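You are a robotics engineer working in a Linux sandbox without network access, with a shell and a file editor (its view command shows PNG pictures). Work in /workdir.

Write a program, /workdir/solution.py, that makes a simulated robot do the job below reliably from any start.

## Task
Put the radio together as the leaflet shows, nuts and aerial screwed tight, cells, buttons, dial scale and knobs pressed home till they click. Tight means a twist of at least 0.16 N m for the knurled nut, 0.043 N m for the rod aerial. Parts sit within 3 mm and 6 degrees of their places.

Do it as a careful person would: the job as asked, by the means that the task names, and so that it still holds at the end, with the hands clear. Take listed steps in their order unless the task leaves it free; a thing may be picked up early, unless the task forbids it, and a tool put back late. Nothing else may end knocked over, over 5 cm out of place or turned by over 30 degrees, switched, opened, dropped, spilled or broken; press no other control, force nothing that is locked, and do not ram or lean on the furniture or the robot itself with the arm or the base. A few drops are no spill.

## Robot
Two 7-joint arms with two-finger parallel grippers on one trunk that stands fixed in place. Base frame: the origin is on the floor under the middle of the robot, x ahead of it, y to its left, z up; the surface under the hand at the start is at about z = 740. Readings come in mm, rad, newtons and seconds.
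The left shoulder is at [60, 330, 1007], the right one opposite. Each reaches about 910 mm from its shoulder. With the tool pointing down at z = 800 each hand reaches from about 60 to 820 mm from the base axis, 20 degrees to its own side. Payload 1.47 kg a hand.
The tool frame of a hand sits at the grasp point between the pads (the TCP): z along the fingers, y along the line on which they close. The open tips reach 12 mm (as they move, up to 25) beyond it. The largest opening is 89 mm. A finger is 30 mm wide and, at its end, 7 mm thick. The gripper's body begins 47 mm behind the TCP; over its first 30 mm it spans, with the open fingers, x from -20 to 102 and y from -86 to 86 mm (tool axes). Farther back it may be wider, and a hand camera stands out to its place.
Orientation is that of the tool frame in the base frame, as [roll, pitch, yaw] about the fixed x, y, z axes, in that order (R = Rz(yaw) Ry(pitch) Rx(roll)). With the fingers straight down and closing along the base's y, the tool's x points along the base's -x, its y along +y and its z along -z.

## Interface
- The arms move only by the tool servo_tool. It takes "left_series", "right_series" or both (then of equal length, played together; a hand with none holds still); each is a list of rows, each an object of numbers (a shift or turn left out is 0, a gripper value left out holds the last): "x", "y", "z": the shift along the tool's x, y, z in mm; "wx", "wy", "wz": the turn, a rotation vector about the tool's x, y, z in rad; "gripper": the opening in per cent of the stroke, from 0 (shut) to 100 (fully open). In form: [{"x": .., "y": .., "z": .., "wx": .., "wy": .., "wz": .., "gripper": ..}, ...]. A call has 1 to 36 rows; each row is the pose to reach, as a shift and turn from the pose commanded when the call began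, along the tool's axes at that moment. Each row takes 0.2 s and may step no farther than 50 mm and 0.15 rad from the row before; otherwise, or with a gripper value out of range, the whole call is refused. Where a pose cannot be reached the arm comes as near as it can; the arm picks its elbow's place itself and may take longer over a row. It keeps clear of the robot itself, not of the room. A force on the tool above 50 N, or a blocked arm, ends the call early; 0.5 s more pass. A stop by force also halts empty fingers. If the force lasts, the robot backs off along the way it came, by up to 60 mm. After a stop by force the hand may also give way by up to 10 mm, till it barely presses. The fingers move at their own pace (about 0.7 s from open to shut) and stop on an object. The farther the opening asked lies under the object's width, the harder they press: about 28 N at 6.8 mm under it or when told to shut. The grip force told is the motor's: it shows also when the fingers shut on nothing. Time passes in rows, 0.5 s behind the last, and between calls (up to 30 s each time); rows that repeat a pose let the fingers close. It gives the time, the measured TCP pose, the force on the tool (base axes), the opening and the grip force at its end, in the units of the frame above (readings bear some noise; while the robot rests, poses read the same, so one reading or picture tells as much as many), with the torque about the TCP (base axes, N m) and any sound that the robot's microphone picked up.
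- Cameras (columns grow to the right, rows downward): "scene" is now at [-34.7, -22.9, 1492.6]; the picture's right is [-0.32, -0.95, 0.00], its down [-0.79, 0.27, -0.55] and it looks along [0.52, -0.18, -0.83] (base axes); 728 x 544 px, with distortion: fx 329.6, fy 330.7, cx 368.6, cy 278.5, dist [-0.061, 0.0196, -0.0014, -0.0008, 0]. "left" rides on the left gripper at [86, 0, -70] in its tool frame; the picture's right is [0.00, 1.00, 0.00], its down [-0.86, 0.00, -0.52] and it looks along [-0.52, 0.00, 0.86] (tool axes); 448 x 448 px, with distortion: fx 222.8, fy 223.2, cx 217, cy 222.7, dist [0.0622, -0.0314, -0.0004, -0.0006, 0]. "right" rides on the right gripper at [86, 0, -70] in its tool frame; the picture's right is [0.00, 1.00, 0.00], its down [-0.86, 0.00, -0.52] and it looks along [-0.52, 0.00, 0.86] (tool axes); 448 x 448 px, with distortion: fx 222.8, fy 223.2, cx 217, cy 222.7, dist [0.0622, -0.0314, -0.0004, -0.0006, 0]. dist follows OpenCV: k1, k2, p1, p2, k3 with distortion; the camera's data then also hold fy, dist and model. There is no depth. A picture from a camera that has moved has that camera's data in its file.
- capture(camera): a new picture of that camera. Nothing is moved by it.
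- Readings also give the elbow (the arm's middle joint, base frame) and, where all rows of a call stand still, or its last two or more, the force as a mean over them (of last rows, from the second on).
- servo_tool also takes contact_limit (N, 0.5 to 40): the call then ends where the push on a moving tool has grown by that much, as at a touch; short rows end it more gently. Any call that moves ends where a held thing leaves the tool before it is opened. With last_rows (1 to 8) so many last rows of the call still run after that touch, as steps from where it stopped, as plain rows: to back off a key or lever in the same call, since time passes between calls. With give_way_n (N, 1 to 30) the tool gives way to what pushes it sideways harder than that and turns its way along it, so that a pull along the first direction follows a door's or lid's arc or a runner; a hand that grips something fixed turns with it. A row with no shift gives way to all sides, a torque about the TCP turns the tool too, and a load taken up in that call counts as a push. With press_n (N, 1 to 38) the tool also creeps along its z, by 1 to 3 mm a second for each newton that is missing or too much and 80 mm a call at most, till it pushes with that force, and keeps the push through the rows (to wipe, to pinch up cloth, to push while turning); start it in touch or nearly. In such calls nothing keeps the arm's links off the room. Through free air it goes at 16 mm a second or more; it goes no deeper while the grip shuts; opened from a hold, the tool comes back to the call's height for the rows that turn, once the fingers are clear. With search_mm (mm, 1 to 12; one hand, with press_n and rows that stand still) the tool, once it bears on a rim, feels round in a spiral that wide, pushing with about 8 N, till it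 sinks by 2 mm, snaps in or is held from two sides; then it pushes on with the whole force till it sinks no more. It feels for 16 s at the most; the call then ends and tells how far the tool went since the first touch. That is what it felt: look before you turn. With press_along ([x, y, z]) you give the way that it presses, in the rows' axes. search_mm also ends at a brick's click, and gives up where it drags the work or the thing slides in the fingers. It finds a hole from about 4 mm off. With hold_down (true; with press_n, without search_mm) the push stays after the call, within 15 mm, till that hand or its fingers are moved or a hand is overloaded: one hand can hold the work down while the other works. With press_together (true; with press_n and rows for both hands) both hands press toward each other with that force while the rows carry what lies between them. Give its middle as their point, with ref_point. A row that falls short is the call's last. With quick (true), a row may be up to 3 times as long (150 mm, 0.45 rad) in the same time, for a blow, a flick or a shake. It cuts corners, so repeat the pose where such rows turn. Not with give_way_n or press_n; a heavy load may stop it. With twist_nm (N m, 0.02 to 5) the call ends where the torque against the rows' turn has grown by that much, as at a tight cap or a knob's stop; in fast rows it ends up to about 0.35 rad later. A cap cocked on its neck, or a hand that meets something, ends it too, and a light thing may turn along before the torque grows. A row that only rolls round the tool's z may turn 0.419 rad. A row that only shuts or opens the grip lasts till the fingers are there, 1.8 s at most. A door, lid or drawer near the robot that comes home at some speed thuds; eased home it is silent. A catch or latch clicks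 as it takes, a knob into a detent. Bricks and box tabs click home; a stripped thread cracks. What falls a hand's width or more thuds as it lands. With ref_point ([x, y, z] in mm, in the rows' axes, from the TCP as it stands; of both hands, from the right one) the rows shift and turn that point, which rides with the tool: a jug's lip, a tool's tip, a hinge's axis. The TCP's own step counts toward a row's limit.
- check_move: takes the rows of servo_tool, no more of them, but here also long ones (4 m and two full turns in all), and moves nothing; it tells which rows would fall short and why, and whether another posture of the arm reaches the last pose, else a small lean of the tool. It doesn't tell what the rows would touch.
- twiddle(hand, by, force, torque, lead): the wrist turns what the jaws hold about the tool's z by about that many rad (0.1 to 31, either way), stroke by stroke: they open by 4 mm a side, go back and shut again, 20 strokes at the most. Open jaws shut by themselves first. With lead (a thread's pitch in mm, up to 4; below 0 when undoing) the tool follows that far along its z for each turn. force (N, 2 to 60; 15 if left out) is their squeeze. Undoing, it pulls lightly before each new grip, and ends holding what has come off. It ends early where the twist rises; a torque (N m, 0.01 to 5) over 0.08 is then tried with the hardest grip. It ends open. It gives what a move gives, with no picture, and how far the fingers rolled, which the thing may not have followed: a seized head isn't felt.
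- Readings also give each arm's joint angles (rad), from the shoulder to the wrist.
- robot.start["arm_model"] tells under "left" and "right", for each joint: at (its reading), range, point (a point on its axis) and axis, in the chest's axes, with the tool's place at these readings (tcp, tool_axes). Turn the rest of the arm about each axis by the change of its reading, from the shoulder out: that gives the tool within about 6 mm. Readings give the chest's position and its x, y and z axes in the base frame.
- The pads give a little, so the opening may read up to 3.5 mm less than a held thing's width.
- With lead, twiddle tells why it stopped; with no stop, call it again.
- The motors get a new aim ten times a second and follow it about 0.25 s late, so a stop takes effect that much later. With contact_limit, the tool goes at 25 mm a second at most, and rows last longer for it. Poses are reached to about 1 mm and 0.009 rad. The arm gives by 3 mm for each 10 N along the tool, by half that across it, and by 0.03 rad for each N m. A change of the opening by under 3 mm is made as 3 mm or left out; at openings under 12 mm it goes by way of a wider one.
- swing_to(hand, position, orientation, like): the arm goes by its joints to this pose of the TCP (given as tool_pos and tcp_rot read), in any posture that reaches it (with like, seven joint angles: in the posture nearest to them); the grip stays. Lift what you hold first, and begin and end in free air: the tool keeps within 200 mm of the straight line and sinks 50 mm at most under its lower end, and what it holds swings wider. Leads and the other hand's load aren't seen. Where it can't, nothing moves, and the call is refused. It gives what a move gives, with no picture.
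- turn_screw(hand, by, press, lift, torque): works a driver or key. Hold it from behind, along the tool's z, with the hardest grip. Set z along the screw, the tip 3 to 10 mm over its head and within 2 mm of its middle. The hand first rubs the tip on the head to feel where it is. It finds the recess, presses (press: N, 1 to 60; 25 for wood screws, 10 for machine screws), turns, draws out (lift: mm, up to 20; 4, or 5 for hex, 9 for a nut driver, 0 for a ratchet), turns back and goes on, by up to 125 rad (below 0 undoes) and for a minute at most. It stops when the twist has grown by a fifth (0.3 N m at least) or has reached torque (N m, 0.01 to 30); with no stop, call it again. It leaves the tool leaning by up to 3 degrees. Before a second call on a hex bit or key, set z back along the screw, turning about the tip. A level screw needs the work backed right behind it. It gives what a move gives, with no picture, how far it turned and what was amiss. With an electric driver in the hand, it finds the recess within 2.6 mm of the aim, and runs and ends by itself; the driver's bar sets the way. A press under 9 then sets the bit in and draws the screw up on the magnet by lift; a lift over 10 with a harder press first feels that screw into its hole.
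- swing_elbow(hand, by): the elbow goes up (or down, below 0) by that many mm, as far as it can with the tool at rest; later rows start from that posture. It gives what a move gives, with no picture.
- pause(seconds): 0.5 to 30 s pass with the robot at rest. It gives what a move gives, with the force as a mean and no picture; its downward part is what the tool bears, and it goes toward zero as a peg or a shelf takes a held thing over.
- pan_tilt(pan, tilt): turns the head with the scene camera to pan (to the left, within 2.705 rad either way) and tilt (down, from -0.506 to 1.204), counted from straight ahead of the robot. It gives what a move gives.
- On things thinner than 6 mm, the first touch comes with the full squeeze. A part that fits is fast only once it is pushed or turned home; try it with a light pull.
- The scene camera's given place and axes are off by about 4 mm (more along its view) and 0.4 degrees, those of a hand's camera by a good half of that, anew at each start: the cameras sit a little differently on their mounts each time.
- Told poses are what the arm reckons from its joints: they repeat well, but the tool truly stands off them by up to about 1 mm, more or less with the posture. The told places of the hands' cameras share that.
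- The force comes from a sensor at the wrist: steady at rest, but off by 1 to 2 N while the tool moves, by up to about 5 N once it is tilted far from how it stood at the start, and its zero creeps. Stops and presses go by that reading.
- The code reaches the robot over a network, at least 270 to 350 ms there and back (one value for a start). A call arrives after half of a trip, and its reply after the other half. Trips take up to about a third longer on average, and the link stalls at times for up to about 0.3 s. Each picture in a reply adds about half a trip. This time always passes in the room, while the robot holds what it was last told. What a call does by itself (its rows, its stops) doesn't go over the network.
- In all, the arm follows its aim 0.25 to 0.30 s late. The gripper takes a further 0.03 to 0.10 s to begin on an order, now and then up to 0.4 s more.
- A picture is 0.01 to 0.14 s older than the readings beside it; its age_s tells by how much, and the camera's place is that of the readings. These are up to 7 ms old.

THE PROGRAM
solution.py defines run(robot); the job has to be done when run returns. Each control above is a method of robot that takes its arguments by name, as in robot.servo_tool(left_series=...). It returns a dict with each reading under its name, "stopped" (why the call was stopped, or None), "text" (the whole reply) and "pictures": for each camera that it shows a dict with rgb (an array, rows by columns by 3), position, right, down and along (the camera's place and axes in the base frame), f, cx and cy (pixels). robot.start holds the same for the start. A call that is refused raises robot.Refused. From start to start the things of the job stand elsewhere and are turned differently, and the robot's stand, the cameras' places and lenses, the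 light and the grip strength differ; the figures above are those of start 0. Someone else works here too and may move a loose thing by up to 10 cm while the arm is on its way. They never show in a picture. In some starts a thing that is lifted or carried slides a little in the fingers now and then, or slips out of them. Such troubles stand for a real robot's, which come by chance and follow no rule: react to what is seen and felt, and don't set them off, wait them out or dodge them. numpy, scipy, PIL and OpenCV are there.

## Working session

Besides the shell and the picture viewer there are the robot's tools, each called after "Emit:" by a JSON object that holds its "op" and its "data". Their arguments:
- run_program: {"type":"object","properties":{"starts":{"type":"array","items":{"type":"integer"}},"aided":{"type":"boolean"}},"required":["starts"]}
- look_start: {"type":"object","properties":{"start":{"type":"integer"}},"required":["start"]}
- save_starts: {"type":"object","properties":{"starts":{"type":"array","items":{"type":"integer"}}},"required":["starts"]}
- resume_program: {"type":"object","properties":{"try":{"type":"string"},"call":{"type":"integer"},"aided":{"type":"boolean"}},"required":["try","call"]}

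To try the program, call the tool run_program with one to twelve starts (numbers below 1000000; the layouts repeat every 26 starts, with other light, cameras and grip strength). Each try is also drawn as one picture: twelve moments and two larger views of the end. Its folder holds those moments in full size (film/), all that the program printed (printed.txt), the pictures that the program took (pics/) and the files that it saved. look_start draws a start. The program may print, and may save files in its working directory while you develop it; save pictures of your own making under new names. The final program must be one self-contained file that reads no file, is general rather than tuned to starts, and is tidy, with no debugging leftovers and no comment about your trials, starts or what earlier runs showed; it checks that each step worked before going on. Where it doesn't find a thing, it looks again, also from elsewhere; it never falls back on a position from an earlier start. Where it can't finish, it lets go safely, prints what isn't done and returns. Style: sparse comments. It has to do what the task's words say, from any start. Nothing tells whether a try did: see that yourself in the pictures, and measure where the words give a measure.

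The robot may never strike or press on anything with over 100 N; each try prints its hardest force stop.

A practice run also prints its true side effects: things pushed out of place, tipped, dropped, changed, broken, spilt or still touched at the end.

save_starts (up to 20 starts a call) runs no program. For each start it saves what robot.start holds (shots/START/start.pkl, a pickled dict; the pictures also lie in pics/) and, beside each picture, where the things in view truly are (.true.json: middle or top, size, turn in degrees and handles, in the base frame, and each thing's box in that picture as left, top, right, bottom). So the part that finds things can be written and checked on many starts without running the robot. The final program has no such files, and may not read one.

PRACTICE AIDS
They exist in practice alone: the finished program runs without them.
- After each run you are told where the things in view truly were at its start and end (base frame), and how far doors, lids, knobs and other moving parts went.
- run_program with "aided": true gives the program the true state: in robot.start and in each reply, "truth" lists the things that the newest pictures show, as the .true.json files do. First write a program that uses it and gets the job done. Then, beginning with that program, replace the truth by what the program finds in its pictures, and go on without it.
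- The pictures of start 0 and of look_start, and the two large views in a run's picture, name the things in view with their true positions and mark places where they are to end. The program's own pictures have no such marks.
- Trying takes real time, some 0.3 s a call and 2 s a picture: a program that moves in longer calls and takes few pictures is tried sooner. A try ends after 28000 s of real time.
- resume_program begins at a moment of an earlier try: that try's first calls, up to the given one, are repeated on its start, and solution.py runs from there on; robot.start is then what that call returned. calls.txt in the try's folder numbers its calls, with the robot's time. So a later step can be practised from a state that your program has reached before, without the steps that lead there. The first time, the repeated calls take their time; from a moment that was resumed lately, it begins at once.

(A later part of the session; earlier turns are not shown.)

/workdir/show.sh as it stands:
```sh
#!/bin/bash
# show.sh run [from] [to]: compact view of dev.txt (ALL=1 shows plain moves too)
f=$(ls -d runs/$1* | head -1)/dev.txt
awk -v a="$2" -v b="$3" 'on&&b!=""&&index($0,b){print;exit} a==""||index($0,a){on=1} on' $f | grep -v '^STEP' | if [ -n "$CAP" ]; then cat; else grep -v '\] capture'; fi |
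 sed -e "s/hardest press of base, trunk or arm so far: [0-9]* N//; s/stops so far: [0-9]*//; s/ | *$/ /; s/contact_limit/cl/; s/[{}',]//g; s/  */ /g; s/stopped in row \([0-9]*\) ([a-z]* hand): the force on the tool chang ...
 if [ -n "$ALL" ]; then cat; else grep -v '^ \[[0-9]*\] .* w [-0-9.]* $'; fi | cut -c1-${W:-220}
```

```bash
cd /workdir && cat src/90_job.py
```

```text
# ---------------------------------------------------------------- the job

SURVEY = {'right': [((460, -160, 990), 0), ((530, -160, 970), 31), ((680, -400, 970), 31), ((460, -400, 990), 0), ((460, -640, 990), 0), ((550, -640, 970), 31),
                    ((620, -520, 980), 5), ((620, -260, 980), 5)],
          'left': [((460, 200, 990), 0), ((570, 200, 970), 31), ((680, -20, 970), 31), ((460, -20, 990), 0)]}
ASIDES = ((-75, 0, -25), (-70, 0, -70), (0, 70, -40), (0, -70, -40), (-50, 0, -110), (0, 0, -60))
FLANKS = ((-45, 85, -10), (-45, -85, -10), (-45, 60, -50), (-45, -60, -50), (0, 70, -40), (0, -70, -40))
PROBES = ((0, 0), (1.2, 0), (-1.2, 0), (0, 1), (0, -1), (2.4, 0), (-2.4, 0), (1.2, 1.2), (-1.2, -1.2), (1.2, -1.2), (-1.2, 1.2))
TELLING = ('speaker', 'cabinet', 'panel', 'handle', 'dial scale')
LEEWAY = {'speaker': 6, 'amplifier': 9, 'tuner': 9, 'handle': 6, 'dial scale': 2, 'nut': 2.5, 'volume knob': 3.5, 'tuning knob': 3.5}
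THREADS = {'nut': (1.0, 0.16), 'aerial': (0.8, 0.043)}
PRESS_SPOTS = {'speaker': (-38, -34), 'cabinet': (0, -44), 'panel': (0, -28)}
ATTEMPTS = 12
HEIGHTS = {'chassis': TABLE, 'panel': TABLE + 88.8}


class Job:
    def __init__(self, robot):
        self.robot, self.world, self.steps = robot, World(), leaflet_steps()
        self.left, self.right = Hand(robot, 'left', self.world), Hand(robot, 'right', self.world)
        self.left.other, self.right.other = self.hands = self.right, self.left

    # ---- looking

    def overview(self):
        views = []
        for hand in self.hands:
            sway = RANDOM.uniform(-1, 1, 3) * (0, 90, 0) * (self.world.doubt > 0)
            targets = [tool_pose(point + sway, 0, pitch) for point, pitch in SURVEY[hand.side]]
            views += [hand.look(T) for T, strain in zip(targets, hand.solve(targets)[1]) if np.isfinite(strain)]
        return views

    def survey(self):
        world = self.world
        for attempt in range(3):
            world.doubt = attempt
            views = self.overview()
            world.measure_table(views)
            world.discover(world.things[:len(LARGE)], views)
            if len(world.besides()) == len(LARGE):
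                break
        for kind in FLAT:
            if world.first(kind).pose is None:
                raise Trouble(f'the {kind} is nowhere to be seen')
        marks = [thing for thing in world.besides() if thing.kind in ('chassis', 'cabinet', 'panel', 'tray')]
        for thing in marks:
            thing.pose = levelled(thing.pose)
        for hand in self.hands:
            fit(marks, [view for view in views if view.arm is hand], (), (4, 3, 2, 1.5, 1.2), (3, 3, 0.01, 1e-4, 1e-4, 0.03), True)
            print(hand.side, step_between(np.eye(4), hand.mount) * [1, 1, 1, 1e3, 1e3, 1e3])  # dev
        settle(world.first('leaflet'), views, marks)
        world.discover(world.things[len(LARGE):], views)
        for kind, home in HOMES.items():
            if world.first(kind).pose is None:
                world.first(kind).pose = world.first('tray').pose @ home
        print('survey', ' | '.join(f'{t.kind} {t.quality:.2f} ' + ('' if t.pose is None else str(t.middle.round().astype(int).tolist())) for t in world.things))  # dev

    def calibrate(self):
        """Finds how the right camera sits on its mount, from all round the chassis."""
        chassis = self.world.first('chassis')
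        *_, views = self.right.look_round(chassis.middle - 30 * Z, 215, 4, [chassis], (0,))
        ways = [settle(Thing('chassis', chassis.pose @ S), views, self.world.besides(chassis)) for S in spins(Z, 2)]
        print('ways', [round(way.quality, 2) for way in ways])  # dev
        chassis.pose = max(ways, key=lambda way: way.quality).pose
        fit([chassis], views, self.world.besides(chassis), (5, 4, 3, 2, 1.5, 1.5, 1.2, 1.2), (4, 4, 0.01, 1e-4, 1e-4, 0.03), True, 0.25)
        print('calibrate', len(views), step_between(np.eye(4), self.right.mount) * [1, 1, 1, 1e3, 1e3, 1e3], chassis.pose[:3, 3], heading(chassis.pose[:3, 0]))  # dev
        chassis.mounted, chassis.quality = True, GOOD

    def locate(self, thing, views, radius=40, point=None):
        """Whether the pictures show the thing within a radius of where it was, if need be on top of the radio."""
        before, point = thing.pose, thing.middle if point is None else point
        decks = [deck for deck, _ in self.world.decks(thing.kind) if deck.kind != 'tray']
        near = [deck for deck in decks if np.linalg.norm((deck.middle - point)[:2]) < radius + deck.shape.radius]
        best = 0
        for bare in ([[], near] if near else [[]])[::-1 if self.world.ground(point, thing.kind) > ALOFT else 1]:
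            if best < 0.6:
                for view in views:
                    view.cover(self.world.besides(thing), bare)
                found, thing.pose = thing.pose, before
                if self.world.find(thing, views, around(point, radius + thing.shape.radius), max(GOOD, best + 0.03), 0.7):
                    best = thing.quality
                    print('  locate', thing.kind, True, round(thing.quality, 2), thing.middle, 'moved', thing.middle - point, 'tilt', round(leaning(thing.pose @ pose(R=DOWN)), 1), 'BARE' * bool(bare))  # dev
                else:
                    thing.pose = found
        best or print('  locate', thing.kind, False)  # dev
        return best > 0

    def hand_at(self, point):
        return self.right if point[1] < 0 else self.left

    def look_near(self, thing, point, radius=150, sure=0.62):
        """Whether the thing is seen near a point: surely from one side, or else from several."""
        point = np.r_[point[:2], self.world.ground(point, thing.kind) + 10]
        return any(self.locate(thing, views, radius, point) and (len(views) > 1 or thing.quality >= sure)
                   for views in self.hand_at(point).look_round(point, 260, 3, self.world.besides()))

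    def shake_out(self, hand, thing):
        """Opens a hand just over the table; returns whether the thing had lodged behind its shut fingers."""
        _, spot = self.free_spots(thing, {hand, self.right})[0]
        low = tool_pose(spot + Z * (fingertip(0) + 4))
        print('  shake out')  # dev
        hand.go(shifted(low, 25 * Z))
        hand.touch(low, 3)
        for opening in (20, 40):
            hand.let_go(opening)
        hand.glide(shifted(low, 50 * Z))
        return self.look_near(thing, spot)

    def feel_for(self, step):
        """Whether the fingers find the transformer in its pocket, where it shows grey on grey."""
        hand, chassis, hold = self.right, self.world.first('chassis'), step.seat @ step.holds[0]
        hand.open_to(step.width + 7)
        self.sight_radio(chassis, [hand.look(chassis.pose @ shifted(hold, 117 * Z))])
        hand.go(above := chassis.pose @ shifted(hold, 112 * Z))
        if hand.touch(chassis.pose @ hold, 4) < 2.5:
            hand.servo([hand.aim] * 2, 0)
        if found := abs(hand.width - step.width) < 3:
            step.thing.pose = chassis.pose @ step.seat
        print('  felt', hand.width)  # dev
        hand.let_go(step.width + 7)
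        hand.glide(shifted(hand.aim, 8 * Z), above)
        return found

    def hunt(self, thing, afresh=False):
        """Looks for a thing near where it was, then in the hands, then all over the table, then round the large things."""
        last = [] if afresh or thing.pose is None else [thing.middle]
        if any(self.look_near(thing, point) for point in last):
            return
        if thing.kind == 'transformer' and any(self.world.ground(point, thing.kind) > ALOFT for point in last) and self.feel_for(self.steps[0]):
            return
        if thing.kind in CAPS and any(self.shake_out(hand, thing) for hand in self.hands if hand.width < 1):
            return
        vague = [other for other in self.world.besides(thing) if other.kind in (*CAPS, 'nut', 'transformer') and not other.mounted and other.quality < GOOD + self.world.doubt / 20]
        self.world.discover([thing, *vague], self.overview())
        if thing.pose is not None and (thing.quality > GOOD or self.look_near(thing, thing.middle)):
            return
        if any(self.look_near(thing, other.middle, 220) for other in self.world.besides(thing) if other.kind in ('chassis', 'cabinet', 'tray')):
            return
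        if not any(self.look_near(thing, point, sure=GOOD) for point in last):
            thing.pose = None
            raise Trouble(f'the {thing.kind} is nowhere to be seen')

    def sight_radio(self, base, views, thorough=False):
        """Fits the chassis or the panel, and moves all that is mounted along with it."""
        before, others, height = base.pose, self.world.besides(base), HEIGHTS[base.kind]

        def attempt(T):
            for _ in range(3):
                self.world.move_radio(base, levelled(T, height))
                seen = Thing(base.kind, base.pose, base.shape)
                quality = fit([seen], views, others, (5, 4, 3, 2, 1.5, 1.2), (3, 3, 0.3, 0.003, 0.003, 0.03), sway=0.05)[0]
                T = seen.pose
                if np.abs(apply(T, base.shape.corners) - apply(base.pose, base.shape.corners)).max() < 2:
                    break
            return quality, T

        quality, T = attempt(before)
        for count, reach, swivel, enough in ((5, 8, 0.08, 1 if thorough else max(0.42, 0.8 * base.quality)), (24, 60, 0.5, 0.42 * (not base.quality))):
            if quality < enough:
                for view in views:
                    view.cover([thing for thing in others if not thing.mounted])
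                spread = np.array([reach, reach, 0, 0, 0, swivel])
                starts = climb(base.shape, scatter(np.tile(levelled(before, height), (count, 1, 1)), base.shape, spread), views, 0.7 * spread, 10, 30, 500)
                quality, T = max([(quality + 0.02, T), *map(attempt, starts)], key=lambda find: find[0])
                print('  radio searched', round(quality, 2))  # dev
        base.quality = quality * (quality > 0.33)
        self.world.move_radio(base, T if base.quality else before)
        print('  radio', round(quality, 2), (step_between(before, base.pose) * [1, 1, 1, 1e3, 1e3, 1e3])[[0, 1, 2, 5]])  # dev
        if not base.quality:
            raise Trouble('the radio is not where it was')

    def sight_load(self, hand, view):
        """Measures how the part sits in the fingers: as it was meant to, slid down or, where its shape can tell, any other way."""
        thing, others, y = hand.held, self.world.besides(hand.held), view.tool[:3, 1]
        sight, down = thing.middle - view.pose[:3, 3], -upward(view.tool)

        def attempt(T, along, freedom, windows=(3, 2, 1.5, 1.2)):
            seen = Thing(thing.kind, T)
            return fit([seen], [view], others, windows, freedom, sway=0.02, axes=np.c_[np.cross(y, along), y, along])[0], seen.pose

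        quality, T = attempt(thing.pose, unit(sight - y * (sight @ y)), (0.15, 0.15, 0.02, 0.002, 0.001, 0.002))
        note = f'kept {quality:.2f}'  # dev
        if thing.kind not in BOARDS:
            slid, U = max((attempt(shifted(thing.pose, down * by), down, (0.03, 0.15, 2, 0.002, 0.001, 0.002)) for by in (2.5, 5, 8, 11)), key=lambda find: find[0])
            if slid > quality + 0.1 and gap(U, thing.pose)[0] > 2.2:
                quality, T = slid, U
                note += f' SLID {quality:.2f}'  # dev
            starts = [T @ pose(X * by) for by in (range(-75, 76, 15) if thing.kind in ('cabinet', 'panel') and quality < 0.55 else (0,))]
            free, U = max((attempt(start, down, (2, 0.3, 3, 0.01, 0.1, 0.01), (8, 6, 5, 4, 3, 2, 1.5, 1.2)) for start in starts), key=lambda find: find[0])
            shift = np.linalg.norm(apply(U - T, thing.shape.middle))
            if free > quality + min(0.04 + 0.05 * shift + (thing.kind not in TELLING), 0.18 if len(starts) > 1 else 0.3):
                quality, T = free, U
                note += f' free {quality:.2f}'  # dev
        print('  load', note, step_between(hand.grip @ pose(thing.shape.middle), inv(view.tool) @ T @ pose(thing.shape.middle)) * [1, 1, 1, 1e3, 1e3, 1e3])  # dev
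        if thing.kind in ('cabinet', 'panel') and quality < GOOD and self.world.doubt < 1:
            hand.askew = True
            raise Trouble(f'the {thing.kind} does not sit in the fingers as it should')
        thing.pose, hand.grip = T, inv(view.tool) @ T

    # ---- picking up

    def seatings(self, step):
        """For each of a step's holds that the right hand can use at the radio: its cost and the best turn of the part."""
        base, options = self.world.first('chassis').pose @ pose(Z * (HEIGHTS[step.base] - TABLE)), list(itertools.product(step.holds, step.turns))
        cost = sum(self.right.solve([base @ pose(Z * height) @ step.seat @ S @ hold for hold, S in options])[1] for height in (0, step.entry + 60)) / 2
        cost = cost.reshape(len(step.holds), -1)
        radio = [thing for thing in self.world.things if thing.mounted or thing is step.thing]
        room = [self.right.clearance([base @ step.seat @ step.turns[row.argmin()] @ hold], step.width, radio, 5) for hold, row in zip(step.holds, cost)]
        return [(row.min() + leaning(step.seat @ hold) / 15 + 5 - max(free, -5), hold) for hold, row, free in zip(step.holds, cost, room) if np.isfinite(row.min())]

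    def first_hold(self, step, T, seatings, near=None):
        """The best hold on a part lying at T from which it gets to its seat without being put down, or None."""
        parts = [T @ S for S in SYMMETRY.get(step.kind, [np.eye(4)])]
        offers = [(cost + leaning(part @ hold) / 15, part @ hold, part, step.width) for cost, hold in seatings for part in parts if leaning(part @ hold) < 40]
        if offers or step.kind not in PASSED:
            return self.right.best_hold(offers, near)
        return self.left.best_hold(loose_offers(Thing(step.kind, T)), near, functools.partial(meetings, step, seatings))

    def look_over(self, hand, thing, tool, way):
        """Pictures of a thing from the side and from where the fingers come at it, and how far off that is."""
        over = max(40, ((apply(thing.pose, thing.shape.corners) - apply(tool, Z * 24)) @ way).max() + 22)
        hover = shifted(tool, way * over) @ pose((-5, 0, -8))
        if np.isinf(hand.solve(hover)[1][0]):
            hover = shifted(tool, way * (over + 5))
        edge_on = thing.kind in BOARDS and abs(tool[:3, 1] @ thing.pose[:3, 1]) > 0.7
        asides = [hover @ pose(offset) for offset in (FLANKS if edge_on else ASIDES)]
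        asides = [T for T, strain in zip(asides, hand.solve(asides)[1]) if np.isfinite(strain) and hand.clearance([T]) > 12]
        return [hand.look(T) for T in (*asides[:1 + edge_on], hover)], over

    def grasp(self, thing, plan):
        """Closes on the thing with the hold that the plan gives once it has been seen from close by; returns the hand, or None if there is no hold."""
        hold, still = plan(None), False
        for _ in range(5):
            if hold is None:
< truncated lines 235-444 >
..., -(thing.pose @ hold)[:3, 2])
        left.check_load(left.call('pause', seconds=0.5))
        before = thing.pose
        fit([thing], views, left.body(), (10, 8, 6, 5, 4, 3, 2, 1.5, 1.2), (4, 4, 4, 0.05, 0.05, 0.05))
        print('  passed', step_between(before, thing.pose) * [1, 1, 1, 1e3, 1e3, 1e3])  # dev
        if thing.kind in BOARDS:
            thing.pose = marked_way(thing, views, thing.pose)
            if gap(thing.pose, before)[1] > 90:
                left.grip = inv(left.tool) @ thing.pose
                right.rest()
                raise Trouble(f'the {thing.kind} is held at the wrong end')
        taken = Hold(0, right, thing.pose @ hold, thing.pose, step.width, step.width + 18)
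        right.glide(taken.tool @ pose((12 - over) * Z))
        try:
            if right.touch(taken.tool, 5) > 2.5:
                raise Trouble(f'the right hand met something on the way to the {thing.kind}')
            right.close_on(thing, taken)
        except Trouble:
            right.open_to(taken.opening)
            right.glide(taken.tool @ pose(-over * Z))
            right.rest()
            raise
        left.let_go(left.width + 16)
        left.glide(left.aim @ pose(-60 * Z))
        left.rest()
        thing.pose = right.tool @ right.grip

    def take(self, step):
        """Gets the step's part into the right hand."""
        thing, seatings = step.thing, self.seatings(step)
        if not seatings:
            raise Trouble(f'the place of the {thing.kind} is out of reach')
        for _ in range(6):
            if thing.pose is None:
                self.hunt(thing)
            if thing.kind == 'cabinet' and thing.pose[2, 2] > 0.9:
                self.check_front(thing)
            hand = self.grasp(thing, lambda near: self.first_hold(step, thing.pose, seatings, near))
            if hand:
                hand.lift()
                return self.hand_over(step, seatings) if hand is self.left else None
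            if not self.fetch(step):
                self.dig_out(step)
        raise Trouble(f'the {thing.kind} cannot be held as its place asks')

    # ---- putting in

    def place(self, step):
        """Lowers the held part into its place, trying beside the aim where it stops short; returns whether it is surely down."""
        hand, thing, base = self.right, step.thing, self.world.first(step.base)
        seats = [step.seat @ S for S in step.turns]
        seat = seats[np.argmin(hand.solve([base.pose @ T @ inv(hand.grip) for T in seats])[1])]

        def target(height, back=0):
            return base.pose @ pose((0, back, height)) @ seat @ inv(hand.grip)

        high = max(step.entry + 22, TABLE + 128 - apply(base.pose @ seat, thing.shape.corners)[:, 2].min())
        hand.go(target(high, step.back))
        view = hand.look()
        self.sight_load(hand, view)
        self.sight_radio(base, [view])
        hand.go(target(high - 5))
        over, weight = step.entry + 6, hand.force[2]
        if (short := hand.touch(target(over), 4)) > 2:
            if short > 9:
                raise Trouble(f'the {thing.kind} met something over its place')
            over += short + 6
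            hand.glide(target(over))
        for count, (dx, dy) in enumerate(PROBES):
            view = hand.look()
            self.sight_load(hand, view)
            if not step.back:
                self.sight_radio(base, [view])
            hand.creep(shifted(target(over - 3), hand.aim[:3, :3] @ (dx, dy, 0)))
            print('  at entry', dx, dy, step_between(target(over - 3), hand.tool) @ np.kron(np.eye(2), base.pose[:3, :3]) * [1, 1, 1, 1e3, 1e3, 1e3])  # dev
            short = hand.touch(shifted(hand.aim, Z * (step.short + 1.5 - over)), 5, 2) - 1.5
            print('  down', round(short, 1), step_between(target(step.short), hand.tool) @ np.kron(np.eye(2), base.pose[:3, :3]) * [1, 1, 1, 1e3, 1e3, 1e3], hand.force)  # dev
            if short < max(LEEWAY.get(thing.kind, 1.5), 0.35 * count):
                return short < 1.5
            stopped = hand.aim
            hand.glide(shifted(stopped, 3 * Z))
            if hand.force[2] < weight - 1.8 and short + step.short < step.entry:
                print('  jammed')  # dev
                hand.glide(stopped)
                return False
            hand.glide(shifted(stopped, Z * max(4, over - step.short - short)), step=5)
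        raise Trouble(f'the {thing.kind} does not go in')

    def check_front(self, thing):
        """Looks at one of the cabinet's long sides to tell its front from its back; after trouble at the front, which also tells its top."""
        doubt = self.world.doubt
        sides = (side for side in self.right.viewpoints(thing.middle, 220, (-15, 50), [thing]) if abs(side[1] @ thing.pose[:3, 1]) > 0.42)
        for target, _ in sorted(sides, key=lambda side: side[1] @ thing.pose[:3, 1] > 0) if doubt else sides:
            views = [self.right.look(target)]
            if self.locate(thing, views, 120) and facing(thing, views) > 0.03:
                thing.pose = marked_way(thing, views, thing.pose) if doubt else thing.pose
                print('  front', lettering(thing.kind, thing.pose, views), thing.pose[2, 2])  # dev
                return
        raise Trouble(f'the front of the {thing.kind} cannot be made out')

    def release(self, step):
        hand = self.right
        hand.let_go(step.width + step.play)
        self.mount(step)
        way = upward(hand.aim) if step.kind != 'cell' else Z
        hand.glide(shifted(hand.aim, way * 8), shifted(hand.aim, way * max(30, TABLE + 150 - hand.aim[2, 3])), step=20)

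    def mount(self, step):
        step.thing.pose, step.thing.mounted = self.world.first(step.base).pose @ step.seat, True

    def insert(self, step):
        """Puts the held part in and makes it fast; returns whether it is home."""
        clicks, down = self.right.clicks, self.place(step)
        step.turned, step.urged = 0, False
        home = self.screw(step) if step.finish == 'screw' else down if step.finish == 'set' else self.right.clicks > clicks
        self.release(step)
        if not home and step.finish != 'screw':
            home = self.press(step)
        return home and (step.finish != 'set' or self.inspect(step))

    def urge(self, step):
        """Makes a part fast that already stands in its place; returns whether it is home."""
        step.urged = True
        if step.finish != 'screw':
            self.mount(step)
            return self.press(step)
        seatings = self.seatings(step)
        if not self.grasp(step.thing, lambda near: self.first_hold(step, step.thing.pose, seatings, near) if self.in_place(step) else None):
            return False
        home = self.screw(step)
        self.release(step)
        return home

    def in_place(self, step):
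        """Whether the part, as last seen, is in its place or stands right over it."""
        if step.thing.pose is None or step.thing is self.right.held:
            return False
        seat = self.world.first(step.base).pose @ step.seat
        misses = [step_between(seat, step.thing.pose @ S) for S in SYMMETRY.get(step.kind, [np.eye(4)])]
        return any(np.linalg.norm(miss[:2]) < 3.5 and miss[2] < step.entry + 2 and np.linalg.norm(miss[3:]) < 0.2 for miss in misses)

    def fit_part(self, step):
        there = self.in_place(step)
        try:
            if there and not step.urged:
                home = self.urge(step)
            else:
                if self.right.held is not step.thing:
                    self.take(step)
                home = self.insert(step)
        except Stuck:
            home = there
        if not home:
            raise Trouble(f'the {step.kind} is not home')
        self.mount(step)
        if step.kind == 'cabinet':
            self.world.close_up()

    def screw(self, step):
        """Runs the held part down its thread and tightens it; returns whether it took the twist."""
        hand, (lead, twist) = self.right, THREADS[step.kind]
        hand.held, stops = None, 0
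        for _ in range(6):
            reply = hand.call('twiddle', hand='right', by=30, lead=lead, torque=twist)
            step.turned, stops = step.turned + abs(reply['fingers rolled']), stops + bool(reply['stopped'])
            if reply['stopped'] and (hand.width < step.width / 2 or step.turned > 28 or stops > 2):
                break
        if step.turned < 20:
            return False
        start = hand.aim
        for _ in range(3):
            if self.tighten(step, 1.2 * twist + 0.01):
                return True
            hand.let_go(step.width + 10)
            hand.glide(start)
        return False

    def tighten(self, step, twist):
        """Grips and turns a part till the wrist feels that twist; bearing down keeps the radio from turning along."""
        hand, felt = self.right, 0
        rest = np.median([hand.call('pause', seconds=0.5)['right_wrist_torque'][2] for _ in range(3)])
        hand.servo([hand.aim] * 3, 0)
        for _ in range(10):
            if felt < twist and hand.width > step.width / 2:
                felt = hand.bear_down([hand.aim @ turn(Z, angle) for angle in (0, 1.5, 3)], 9)['right_wrist_torque'][2] - rest
                print('  twist', round(felt, 3), round(step.turned, 1))  # dev
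        hand.ease_off()
        return felt >= twist

    def press(self, step):
        """Presses on a part with shut fingers, harder and harder where it has to click; returns whether it went home."""
        hand, thing, base, clicks = self.right, step.thing, self.world.first(step.base), self.right.clicks
        hand.open_to(0)
        corners = apply(step.seat, thing.shape.corners)
        spot = np.r_[PRESS_SPOTS.get(step.kind, step.seat[:2, 3] * (0.9 if step.kind == 'cell' else 1, 1)), corners[:, 2].max()]
        targets = [base.pose @ T for T in holding(spot, 0, (0, 90, 180, 270))]
        costs = [gap(T, hand.tool)[1] / 90 - min(hand.clearance([T], ignore=[thing]), 4) for T in targets] + hand.solve(targets)[1]
        costs += hand.solve([shifted(T, 80 * Z) for T in targets])[1]
        target = targets[np.argmin(costs)]
        above = shifted(target, Z * max(25, step.entry + 8, TABLE + 150 - target[2, 3]))
        hand.go(above)
        short = hand.touch(shifted(target, -2 * Z), 4) - 2
        print('  pressing from', short)  # dev
        for force in (16, 23, 30, 38) if step.finish == 'press' else (8,):
            if hand.clicks == clicks and -1.9 < short < step.entry:
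                hand.bear_down([hand.aim] * 3, force)
                print('  pressed', force, hand.tool[2, 3] - target[2, 3], hand.force)  # dev
        home = hand.clicks > clicks if step.finish == 'press' else -1.9 < hand.tool[2, 3] - target[2, 3] < 2.5
        hand.ease_off()
        hand.glide(shifted(hand.aim, 8 * Z), above)
        return home

    def inspect(self, step):
        """Whether the part is seen in its place, from where the hand is or else from another side; a board shows only its faces."""
        hand, thing, base = self.right, step.thing, self.world.first(step.base)
        board = thing.kind in BOARDS
        sides = (T for T, sight in hand.viewpoints(thing.middle + 15 * Z, 170, (-15, 0, 50), [thing]) if not board or abs(sight @ base.pose[:3, 1]) > 0.42)
        for target in itertools.islice(itertools.chain([] if board else [None], sides), 3):
            view = hand.look(target)
            self.sight_radio(base, [view])
            seen = Thing(thing.kind, thing.pose)
            quality = fit([seen], [view], self.world.besides(thing), (3, 2, 1.5, 1.2), (0.3, 0.3, 0.1, 0.01, 0.01, 0.005), sway=0.02)[0]
            view.cover([])  # dev
            print('  inspect', round(quality, 2), round(colour_fit(seen, [view])[0], 1), step_between(step.seat, inv(base.pose) @ seen.pose) * [1, 1, 1, 1e3, 1e3, 1e3])  # dev
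            if quality > 0.3:
                return True
        return False

    # ---- the whole job

    def recover(self, step, attempt):
        """Gets back to a state from which a step can be tried again."""
        step.thing.mounted = False
        for hand in self.hands:
            if hand.held and (hand is self.left or hand.askew or hand.held is not step.thing or attempt % 2 == 0):
                hand.go(shifted(hand.aim, Z * max(10, TABLE + 180 - hand.aim[2, 3])))
                self.set_down(hand)
        base = self.world.first('panel' if self.world.first('panel').mounted else 'chassis')
        if not base.quality or attempt % 4 == 2 or any(self.world.ground(T[:3, 3], step.kind) > ALOFT for T in self.world.failures[-1:]):
            *_, views = self.right.look_round(base.middle, 300, 2, self.world.besides())
            self.sight_radio(base, views, True)
        if base.kind == step.base:
            step.thing.seat = base.pose @ step.seat
        if not self.right.held:
            self.hunt(step.thing, attempt % 4 == 0)
            if len(self.world.failures) > 2 and attempt % 3 == 1 and not self.in_place(step) and not self.clear_round(step.thing):
                self.drag_out(step.thing)

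    def persist(self, action, step):
        self.world.failures.clear()
        for attempt in range(ATTEMPTS):
            self.world.doubt = min(attempt / 2, 2)
            try:
                if attempt:
                    self.recover(step, attempt)
                return action(step)
            except Trouble as trouble:
                print(f'{step.kind}: {trouble}')
        raise Trouble(f'the {step.kind} could not be fitted')

    def assign(self):
        """Gives each step a part of its kind, those near the chassis first."""
        chassis = self.world.first('chassis')
        things = sorted(self.world.things, key=lambda thing: np.inf if thing.pose is None else np.linalg.norm(thing.middle - chassis.middle))
        for step in self.steps:
            step.thing = next(thing for thing in things if thing.kind == step.kind)
            things.remove(step.thing)

    def prepare(self):
        self.survey()
        self.calibrate()
        self.assign()
        for step in self.steps:
            if step.base == 'panel' or step.kind == 'panel':
                self.persist(self.make_room, step)

    def do(self, step):
        self.persist(self.fit_part, step)
        step.done = True

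    def withdraw(self):
        """Puts down what the hands still hold and takes them out of the way."""
        for hand in self.hands:
            try:
                if hand.held:
                    self.set_down(hand)
                hand.rest()
            except Trouble as trouble:
                print(trouble)


def run(robot):
    job = Job(robot)
    try:
        job.prepare()
        for step in job.steps:
            job.do(step)
    except Trouble as trouble:
        print(trouble)
    job.withdraw()
    missing = [step.kind for step in job.steps if not step.done]
    print('Not done: ' + ', '.join(missing) if missing else 'The radio is put together.')
```

```bash
cd /workdir && ls runs/059_start4 runs/059_start4/pics | head -80; ALL=1 W=200 ./show.sh 059_start4 '=== 8' | head -70
```

```text
runs/059_start4:
calls.txt
dev.txt
film
film.png
log.pkl
pics
printed.txt
records.pkl
solution.py
states.pkl

runs/059_start4/pics:
000_left.json
000_left.png
000_right.json
000_right.png
000_scene.json
000_scene.png
004_right.json
004_right.png
006_right.json
006_right.png
009_right.json
009_right.png
011_right.json
011_right.png
014_right.json
014_right.png
016_right.json
016_right.png
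019_right.json
019_right.png
021_right.json
021_right.png
025_left.json
025_left.png
028_left.json
028_left.png
030_left.json
030_left.png
032_left.json
032_left.png
037_right.json
037_right.png
040_right.json
040_right.png
043_right.json
043_right.png
048_right.json
048_right.png
053_right.json
053_right.png
057_right.json
057_right.png
059_right.json
059_right.png
078_right.json
078_right.png
080_right.json
080_right.png
083_right.json
083_right.png
085_right.json
085_right.png
094_right.json
094_right.png
097_right.json
097_right.png
104_right.json
104_right.png
=== 8 cabinet at call 37
 [38] 95.8 servo r 1 [560.5 -319.8 930.1] F [0.2 -0.7 0.4] w 88.7 
 [39] 98.5 swing r [619.5 -543.8 930.0] F [0.0 -0.1 0.0] w 88.7 
 [40] 99.6 servo r 1 [619.0 -543.4 917.3] F [0.3 0.2 0.0] w 88.7 
 locate cabinet True 0.56 [632.46 -569.04 784.] moved [-0.39 -2.01 0.] tilt 0.0 
 front 3.3873558178844902 1.0
 [42] 103.0 servo r 1 g30 [618.9 -543.4 917.0] F [0.4 0.2 -0.2] w 30.1 
 [43] 106.5 swing r [560.8 -512.9 909.6] F [0.1 -0.3 0.4] w 30.1 
 [45] 108.5 servo r 3 [634.8 -525.1 884.5] F [0.1 -0.6 0.4] w 30.1 
 locate cabinet True 0.79 [632.38 -568.87 784.13] moved [-0.08 0.17 0.13] tilt 0.1 
 [47] 111.2 servo r 1 g22 [639.2 -525.1 864.6] F [0.4 -0.4 0.4] w 22.0 
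 [48] 113.3 servo r 6 cl: 5 [639.4 -525.2 836.6] F [0.3 -0.5 0.4] w 22.0 
 [49] 114.7 servo r 2 g0 [639.5 -525.1 836.7] F [0.7 -0.4 0.6] w 3.2 
 [50] 116.4 servo r 3 [639.2 -525.2 877.1] F [-0.1 -0.4 -0.7] w 3.2 
 [51] 118.8 servo r 5 [638.6 -524.9 1049.3] F [0.3 -1.0 -1.6] w 3.2 
 [52] 120.9 swing r [609.2 -505.3 1050.0] F [-0.2 -1.0 -1.7] w 3.2 
 [53] 123.2 swing r [569.5 -556.1 1050.3] F [0.6 -1.8 -3.2] w 3.2 
 [54] 125.3 servo r 6 [569.7 -555.4 857.6] F [1.0 -1.6 -2.8] w 3.2 
 DROP 100 [615.73 -517.66 823.13] [-0.76 -0.62 -0.17]
 [55] 127.1 servo r 2 g30 [569.5 -555.4 857.5] F [1.2 -1.9 -2.7] w 30.4 
 [56] 128.5 servo r 3 [515.6 -599.0 846.1] F [1.0 -2.0 -2.4] w 30.1 
 [57] 130.4 pause r seconds: 1 [515.8 -599.2 845.7] F [1.0 -2.2 -1.9] w 30.1 
cabinet: test drop
 [58] 132.5 servo r 5 [515.6 -598.3 1020.1] F [0.4 -1.6 -3.3] w 29.5 
 [59] 136.2 swing r [637.5 -566.3 1019.7] F [0.0 0.0 0.3] w 30.1 
 [60] 138.4 servo r 3 [638.2 -565.6 923.7] F [-0.2 -0.7 0.0] w 30.1 
 locate cabinet True 0.77 [683.93 -575.23 784.] moved [51.9 -6.5 34.] tilt 0.0 
 [62] 143.2 swing r [670.6 -599.0 918.2] F [-0.3 -0.3 0.2] w 30.1 
 locate cabinet True 0.7 [683.94 -575.2 784.] moved [0.01 0.03 0.] tilt 0.0 
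 front 1.1882463097572327 1.0
 [64] 147.9 swing r [593.7 -589.4 908.8] F [0.1 -0.4 0.3] w 30.1 
 [66] 150.0 servo r 3 [664.8 -614.5 884.2] F [0.4 -0.4 0.2] w 30.1 
 locate cabinet True 0.82 [683.74 -575.39 784.15] moved [-0.21 -0.19 0.15] tilt 0.1 
 [68] 152.7 servo r 1 g22 [668.0 -616.9 864.5] F [0.0 -0.3 0.0] w 22.0 
 [69] 154.8 servo r 6 cl: 5 [668.3 -616.9 836.0] F [0.3 0.0 -0.1] w 22.0 
 [70] 156.5 servo r 2 g0 [668.4 -616.9 836.3] F [-0.2 0.0 0.3] w 3.2 
 [71] 158.1 servo r 3 [668.0 -616.4 876.3] F [0.0 -0.3 -1.5] w 3.2 
 [72] 159.6 servo r 2 [667.8 -616.0 930.3] F [0.0 -0.4 -1.3] w 3.2 
 [73] 162.2 swing r [508.4 -333.5 971.0] F [0.1 -0.2 -1.2] w 3.2 
 load kept 0.69 [0.46 -0.73 0.32 0.74 -0.14 4.38]
 radio 0.51 [-0.23 0.16 -0.08 0.5]
 [75] 164.1 servo r 1 [507.7 -333.0 965.9] F [-0.3 -0.4 -1.4] w 3.2 
 [76] 165.8 servo r 3 cl: 4 [507.2 -333.0 955.2] F [0.1 -0.2 -1.2] w 3.2 
 load kept 0.71 [0.12 -0.09 0.09 0.34 0.74 1.04]
 radio 0.51 [-0.08 -0.29 -0.08 0.23]
 [78] 167.7 servo r 1 [507.4 -333.3 952.3] F [0.0 -0.3 -1.5] w 3.2 
 at entry 0 0 [0.29 -0.31 -0.35 1.82 0.42 -3.58]
 [79] 175.8 servo r 36 cl: 5 [507.7 -333.1 880.7] F [0.1 -0.4 -1.0] w 3.2 
 [80] 180.7 servo r 20 cl: 5 [507.5 -333.3 842.1] F [-0.4 -0.3 2.2] w 3.2 
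 down -0.5 [0.36 -0.06 -0.55 4. 0.43 -3.58] [-0.4 -0.3 2.2]
 [81] 181.9 servo r 2 g9 [507.4 -333.4 841.1] F [0.0 0.0 0.4] w 7.9 
 [82] 183.6 servo r 4 [507.7 -333.0 889.5] F [0.1 -0.7 0.2] w 7.9 
 radio 0.49 [-0.55 -0.4 0.38 2.02]
 inspect 0.77 1.6 [0.47 -0.94 -0.05 -5.63 -3.8 -1.13]
 [84] 187.2 swing r [329.7 -640.5 1059.8] F [0.1 -0.7 0.3] w 7.9 
Not done: transformer speaker amplifier tuner cell cell cell rod panel handle nut nut red button yellow button blue button dial scale volume knob tuning knob aerial
```

```bash
cd /workdir && sed -n 230,445p src/90_job.py
```

```text
    def grasp(self, thing, plan):
        """Closes on the thing with the hold that the plan gives once it has been seen from close by; returns the hand, or None if there is no hold."""
        hold, still = plan(None), False
        for _ in range(5):
            if hold is None:
                return None
            hand, tool, before = hold.hand, hold.tool, thing.middle
            hand.open_to(max(hold.opening, 30))
            views, over = self.look_over(hand, thing, tool, way_out(tool))
            if not self.locate(thing, views) and not still:
                if not self.locate(thing, views[-1:], 120):
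                    self.hunt(thing)
                hold, still = plan(None), np.linalg.norm(thing.middle - before) < 5
                continue
            hold, still = plan(tool), False
            if hold and hold.hand is hand and max(gap(hold.tool, tool)) < 25:
                break
        else:
            raise Trouble(f'the {thing.kind} does not stay in sight')
        above = shifted(hold.tool, way_out(hold.tool) * (over - 12))
        try:
            hand.approach(above, hold.opening)
            if hand.leant or hand.touch(hold.tool, 5) > 2.5 + 1.5 * self.world.doubt ** 2:
                raise Trouble(f'the {hand.side} hand met something over the {thing.kind}')
            hand.close_on(thing, hold)
        except Trouble:
            self.world.failures.append(hold.tool)
            hand.open_to(hold.opening)
            hand.glide(above)
            raise
        return hand

    def loose_hold(self, thing, near=None, ignore=()):
        offers = loose_offers(thing)
        return min(filter(None, (hand.best_hold(offers, near, None, ignore) for hand in self.hands)), key=lambda hold: hold.cost, default=None)

    def can_stand_up(self, thing):
        hold = self.loose_hold(thing)
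        return hold and hold.tool[:3, 2] @ thing.pose[:3, 2] < 0

    def fetch(self, step, ignore=()):
        """Carries a part that cannot be taken as it lies to a free spot where it can; returns whether a hand got at it."""
        thing = step.thing
        print('  fetch', thing.kind, len(ignore) * 'ANYHOW')  # dev
        hand = self.grasp(thing, lambda near: self.loose_hold(thing, near, ignore))
        if hand:
            hand.lift()
            self.set_down(hand)
        return bool(hand)

    def rough_hold(self, thing):
        offers = rough_offers(thing, heading(self.world.first('chassis').pose[:3, 0]))
        offers = [offer for offer in offers if self.right.clearance([shifted(offer[1], 3 * Z)], round(offer[3]) + 8, [thing], 2) > 1.5]
        return min(filter(None, (hand.best_hold(offers) for hand in self.hands)), key=lambda hold: hold.cost, default=None)

    def drag_out(self, thing):
        """Pulls a part that lies too close to the radio into the open; returns whether a hand got at it."""
        hold = lowest(thing) < ALOFT and self.rough_hold(thing)
        if not hold:
            return False
        hand, above = hold.hand, shifted(hold.tool, 40 * Z)
        ways = [S[:3, 0] for S in spins(Z, 24) if hand.clearance([shifted(hold.tool, 3 * Z + S[:3, 0] * d) for d in (15, 30, 50)], hold.opening, [thing], 2) > 0]
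        way = 50 * max(ways, key=lambda way: sum(self.world.room(apply(thing.pose, thing.shape.corners) + way * d, thing).min() for d in (15, 50)), default=0 * Z)
        print('  drag', hand.side, round(hold.width, 1), round(leaning(hold.tool)), way)  # dev
        hand.open_to(hold.opening)
        hand.go(above)
        self.world.failures.append(hold.tool)
        if hand.touch(hold.tool, 4) < 2.5:
            hand.servo([hand.aim] * 2, max(hold.width - 8, 0))
            hand.touch(shifted(hand.aim, way + 2 * Z), 8)
            hand.let_go(hold.opening)
            thing.pose = shifted(thing.pose, (hand.tool - hold.tool)[:3, 3] * (1, 1, 0))
        hand.glide(shifted(hand.aim, 40 * Z))
        return True

    def best_sweep(self, thing):
        """The hand, its first pose and the shift that push a part from the radio's side into the open, or None."""
        chassis, points, offers = self.world.first('chassis'), apply(thing.pose, thing.shape.corners), []
        for way in (unit((chassis.pose @ S)[:3, 0] * (1, 1, 0)) for S in spins(Z, 12)):
            length = next(d for d in itertools.count(30, 10) if chassis.shape.distance(apply(inv(chassis.pose), points + way * d)).min() > 20)
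            room = [self.world.room(points + way * d, thing).min() for d in range(0, length + 1, 5)]
            if min(room) > min(room[0], 0) - 2.5:
                offers += [(cost + length / 60 - way[0] / 3, T, way * (length + 5)) for cost, T in sweeps(thing, way)]
        for _, T, shift in sorted(offers, key=lambda offer: offer[0] + self.world.doubt * RANDOM.random() / 2):
            path = [shifted(T, Z * height + shift * share) for height in (0, 40) for share in np.linspace(0, 1, 8)]
            if self.right.clearance(path, 0, [thing], 0.8) > 0.7:
                for hand in self.hands:
                    if np.isfinite(hand.solve(path)[1]).all():
                        return hand, T, shift
        return None

    def sweep_out(self, thing):
        """Pushes a part that lies too close to the radio into the open; returns whether a hand got at it."""
        sweep = lowest(thing) < ALOFT and self.best_sweep(thing)
        if not sweep:
            return False
        hand, start, shift = sweep
        print('  sweep', hand.side, start[:3, 3], start[:3, 2], start[:3, 0], shift)  # dev
        hand.open_to(0)
        hand.go(shifted(start, 40 * Z))
        if hand.touch(start, 3, 3) < 2.5:
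            hand.touch(shifted(hand.aim, shift), 6)
            thing.pose = shifted(thing.pose, unit(shift) * max(0, (hand.tool - start)[:3, 3] @ unit(shift) - 5))
        hand.glide(shifted(hand.aim, 40 * Z))
        return True

    def clear_round(self, thing):
        """Moves one of the loose parts next to a thing away; returns whether there was one to be had."""
        steps = [step for step in self.steps if step.thing in self.world.besides(thing) and not step.thing.mounted]
        gaps = [step.thing.shape.distance(apply(inv(step.thing.pose) @ thing.pose, thing.shape.corners)).min() for step in steps]
        return any(self.fetch(steps[k]) for k in np.argsort(gaps) if gaps[k] < 25 + 15 * self.world.doubt)

    def dig_out(self, step):
        """For a part that offers no hold: looks closer, moves a neighbour away, feels for it among the tray's racks, drags or sweeps it out."""
        thing = step.thing
        *_, views = self.hand_at(thing.middle).look_round(thing.middle, 160 + thing.shape.radius, 3, [thing])
        if not (self.locate(thing, views) and self.fetch(step) or self.clear_round(thing)
                or self.fetch(step, [self.world.first('tray')]) or self.drag_out(thing) or self.sweep_out(thing)):
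            raise Trouble(f'no hand can get at the {thing.kind}')

    def make_room(self, step):
        """Moves a part out of the way early where the finished radio would box it in."""
        chassis, thing = self.world.first('chassis'), step.thing
        if thing.pose is None or chassis.shape.distance(apply(inv(chassis.pose), [thing.middle]))[0] > 120 + thing.shape.radius:
            return
        now = self.loose_hold(thing)
        chassis.shape = shape_of('radio')
        later = self.loose_hold(thing)
        chassis.shape = shape_of('chassis')
        print('  room', thing.kind, now and round(now.cost, 1), later and round(later.cost, 1))  # dev
        if now and (not later or later.cost > now.cost + 2.5):
            self.fetch(step)

    def free_spots(self, thing, hands):
        """Places on the table with their costs, roomy ones that the hands reach well first."""
        spots = np.array([(x, y, TABLE) for x in range(270, 710, 30) for y in range(-780, 300, 30)], float)
        cost = np.maximum(70 + thing.shape.radius - self.world.room(spots, thing), 0) / 15 + np.linalg.norm(spots[:, :2] - (400, -150), axis=1) / 300
        for hand in hands:
            cost += np.minimum(hand.solve([tool_pose(spot + 40 * Z) for spot in spots])[1], 20)
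        return [(cost[k], spots[k]) for k in np.argsort(cost)]

    def set_down(self, hand):
        """Puts the held part on the table, if it can be so that the next grip takes it to its place."""
        thing = hand.held
        step = next(step for step in self.steps if step.thing is thing)
        seatings, ways = self.seatings(step), ways_down(thing, hand.grip)
        if not ways:
            return
        _, way, rest = ways[0]
        options = [(cost, pose(spot) @ yaw) for cost, spot in self.free_spots(thing, self.hands if thing.kind in PASSED else {hand, self.right})[:40] for yaw in spins(Z, 12)]
        costs = hand.solve([T @ way @ inv(hand.grip) for _, T in options])[1] + [cost for cost, _ in options]
        if thing.kind in ROLLERS or thing.kind in ROUND and abs(rest[2, 2]) < 0.5:
            # It is not to roll toward the table's near edge.
            costs += [3 * abs((T @ rest)[0, 1]) for _, T in options]
        if fallen(thing.kind, rest):
            # With its openings to the left and right, a hand can reach into each.
            costs += [3 * abs((T @ rest)[0, 2]) for _, T in options]
        chosen, held = None, hand.held
        spots = (options[k][1] for k in np.argsort(costs)[:np.isfinite(costs).sum()])
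        for spot in itertools.islice((T for T in spots if self.world.room(apply(T @ rest, thing.shape.face[:200]), thing).min() > 12), 40):
            if hand.clearance([shifted(spot @ way @ inv(hand.grip), Z * height) for height in (8, 30)], hand.width + 16, limit=6) > 4:
                chosen = spot if chosen is None else chosen
                hand.held, thing.pose = None, spot @ rest
                useful = self.can_stand_up(thing) if fallen(thing.kind, rest) else self.first_hold(step, thing.pose, seatings)
                hand.held, thing.pose = held, hand.tool @ hand.grip
                if useful:
                    chosen = spot
                    break
        if chosen is None:
            raise Trouble(f'there is no room to put the {thing.kind} down')
        target = chosen @ way @ inv(hand.grip)
        hand.go(shifted(target, Z * 30))
        hand.glide(shifted(target, Z * 14))
        hand.touch(shifted(target, -1.0 * Z), 2.5, 2)
        hand.let_go(hand.width + 16)
        thing.pose = chosen @ rest
        hand.glide(hand.aim @ pose(-65 * Z) if thing.kind == 'cabinet' else shifted(hand.aim, Z * (thing.shape.radius + 25)))

    def show_board(self, thing):
        """Holds a board that lay on its components before the right camera, which tells its top from its foot."""
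        left, right = self.left, self.right
        poses = [tool_pose((450, 0, 980), azimuth, pitch) @ turn(Z, roll) for azimuth in (-120, -90) for pitch in (85, 105) for roll in (0, 90, 180, 270)]
        left.go(poses[np.argmin(left.solve(poses)[1])])
        for target, sight in right.viewpoints(thing.middle, 170, (25, 50, 75), [thing]):
            if sight @ thing.pose[:3, 1] < -0.7:
                views = [right.look(target)]
                fit([thing], views, left.body(), (10, 8, 6, 5, 4, 3, 2, 1.5, 1.2), (3, 3, 3, 0.03, 0.03, 0.03))
                kept, turned = (components(thing.kind, T, views) for T in (thing.pose, thing.pose @ end_for_end(thing)))
                print('  shown', kept, turned, sight @ thing.pose[:3, 1])  # dev
                if turned > kept:
                    left.grip = left.grip @ end_for_end(thing)
                break
        right.rest()

    def hand_over(self, step, seatings):
        """The left hand turns the part in the air, and the right one takes it from there."""
        left, right, thing = self.left, self.right, step.thing
        if thing.kind in BOARDS and left.grip[2, 1] < -0.6:
            self.show_board(thing)
        givers = [tool_pose((450, y, 960), azimuth, pitch) @ turn(Z, roll) @ pose(-apply(left.grip, thing.shape.middle))
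                  for y in (-40, -160) for azimuth in range(-150, 1, 30) for pitch in (40, 60, 80, 95) for roll in (0, 90, 180, 270)]
        ways = meetings(step, seatings, left.grip, left.width)
        options = [(cost + strain, T, hold, S) for T, strain in zip(givers, left.solve(givers)[1]) if np.isfinite(strain)
                   for cost, hold, S in ways if leaning(T @ left.grip @ S @ hold) < 105]
        takers = [T @ left.grip @ S @ hold for _, T, hold, S in options]
        costs = [option[0] for option in options] + sum(right.solve([T @ pose(offset) for T in takers])[1] for offset in ((0, 0, 0), (-40, 0, -100))) / 2 if options else []
        if not np.isfinite(costs).any():
            raise Trouble(f'the hands cannot pass the {thing.kind} between them')
        _, giver, hold, S = options[np.argmin(costs)]
        print('  meet', costs.min(), giver[:3, 3], giver[:3, 2], giver[:3, 0], takers[np.argmin(costs)][:3, [2, 0]].T.ravel())  # dev
        right.rest()
        left.go(giver)
        thing.pose, left.grip = thing.pose @ S, left.grip @ S
        right.open_to(step.width + 18)
        views, over = self.look_over(right, thing, thing.pose @ hold, -(thing.pose @ hold)[:3, 2])
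        left.check_load(left.call('pause', seconds=0.5))
```

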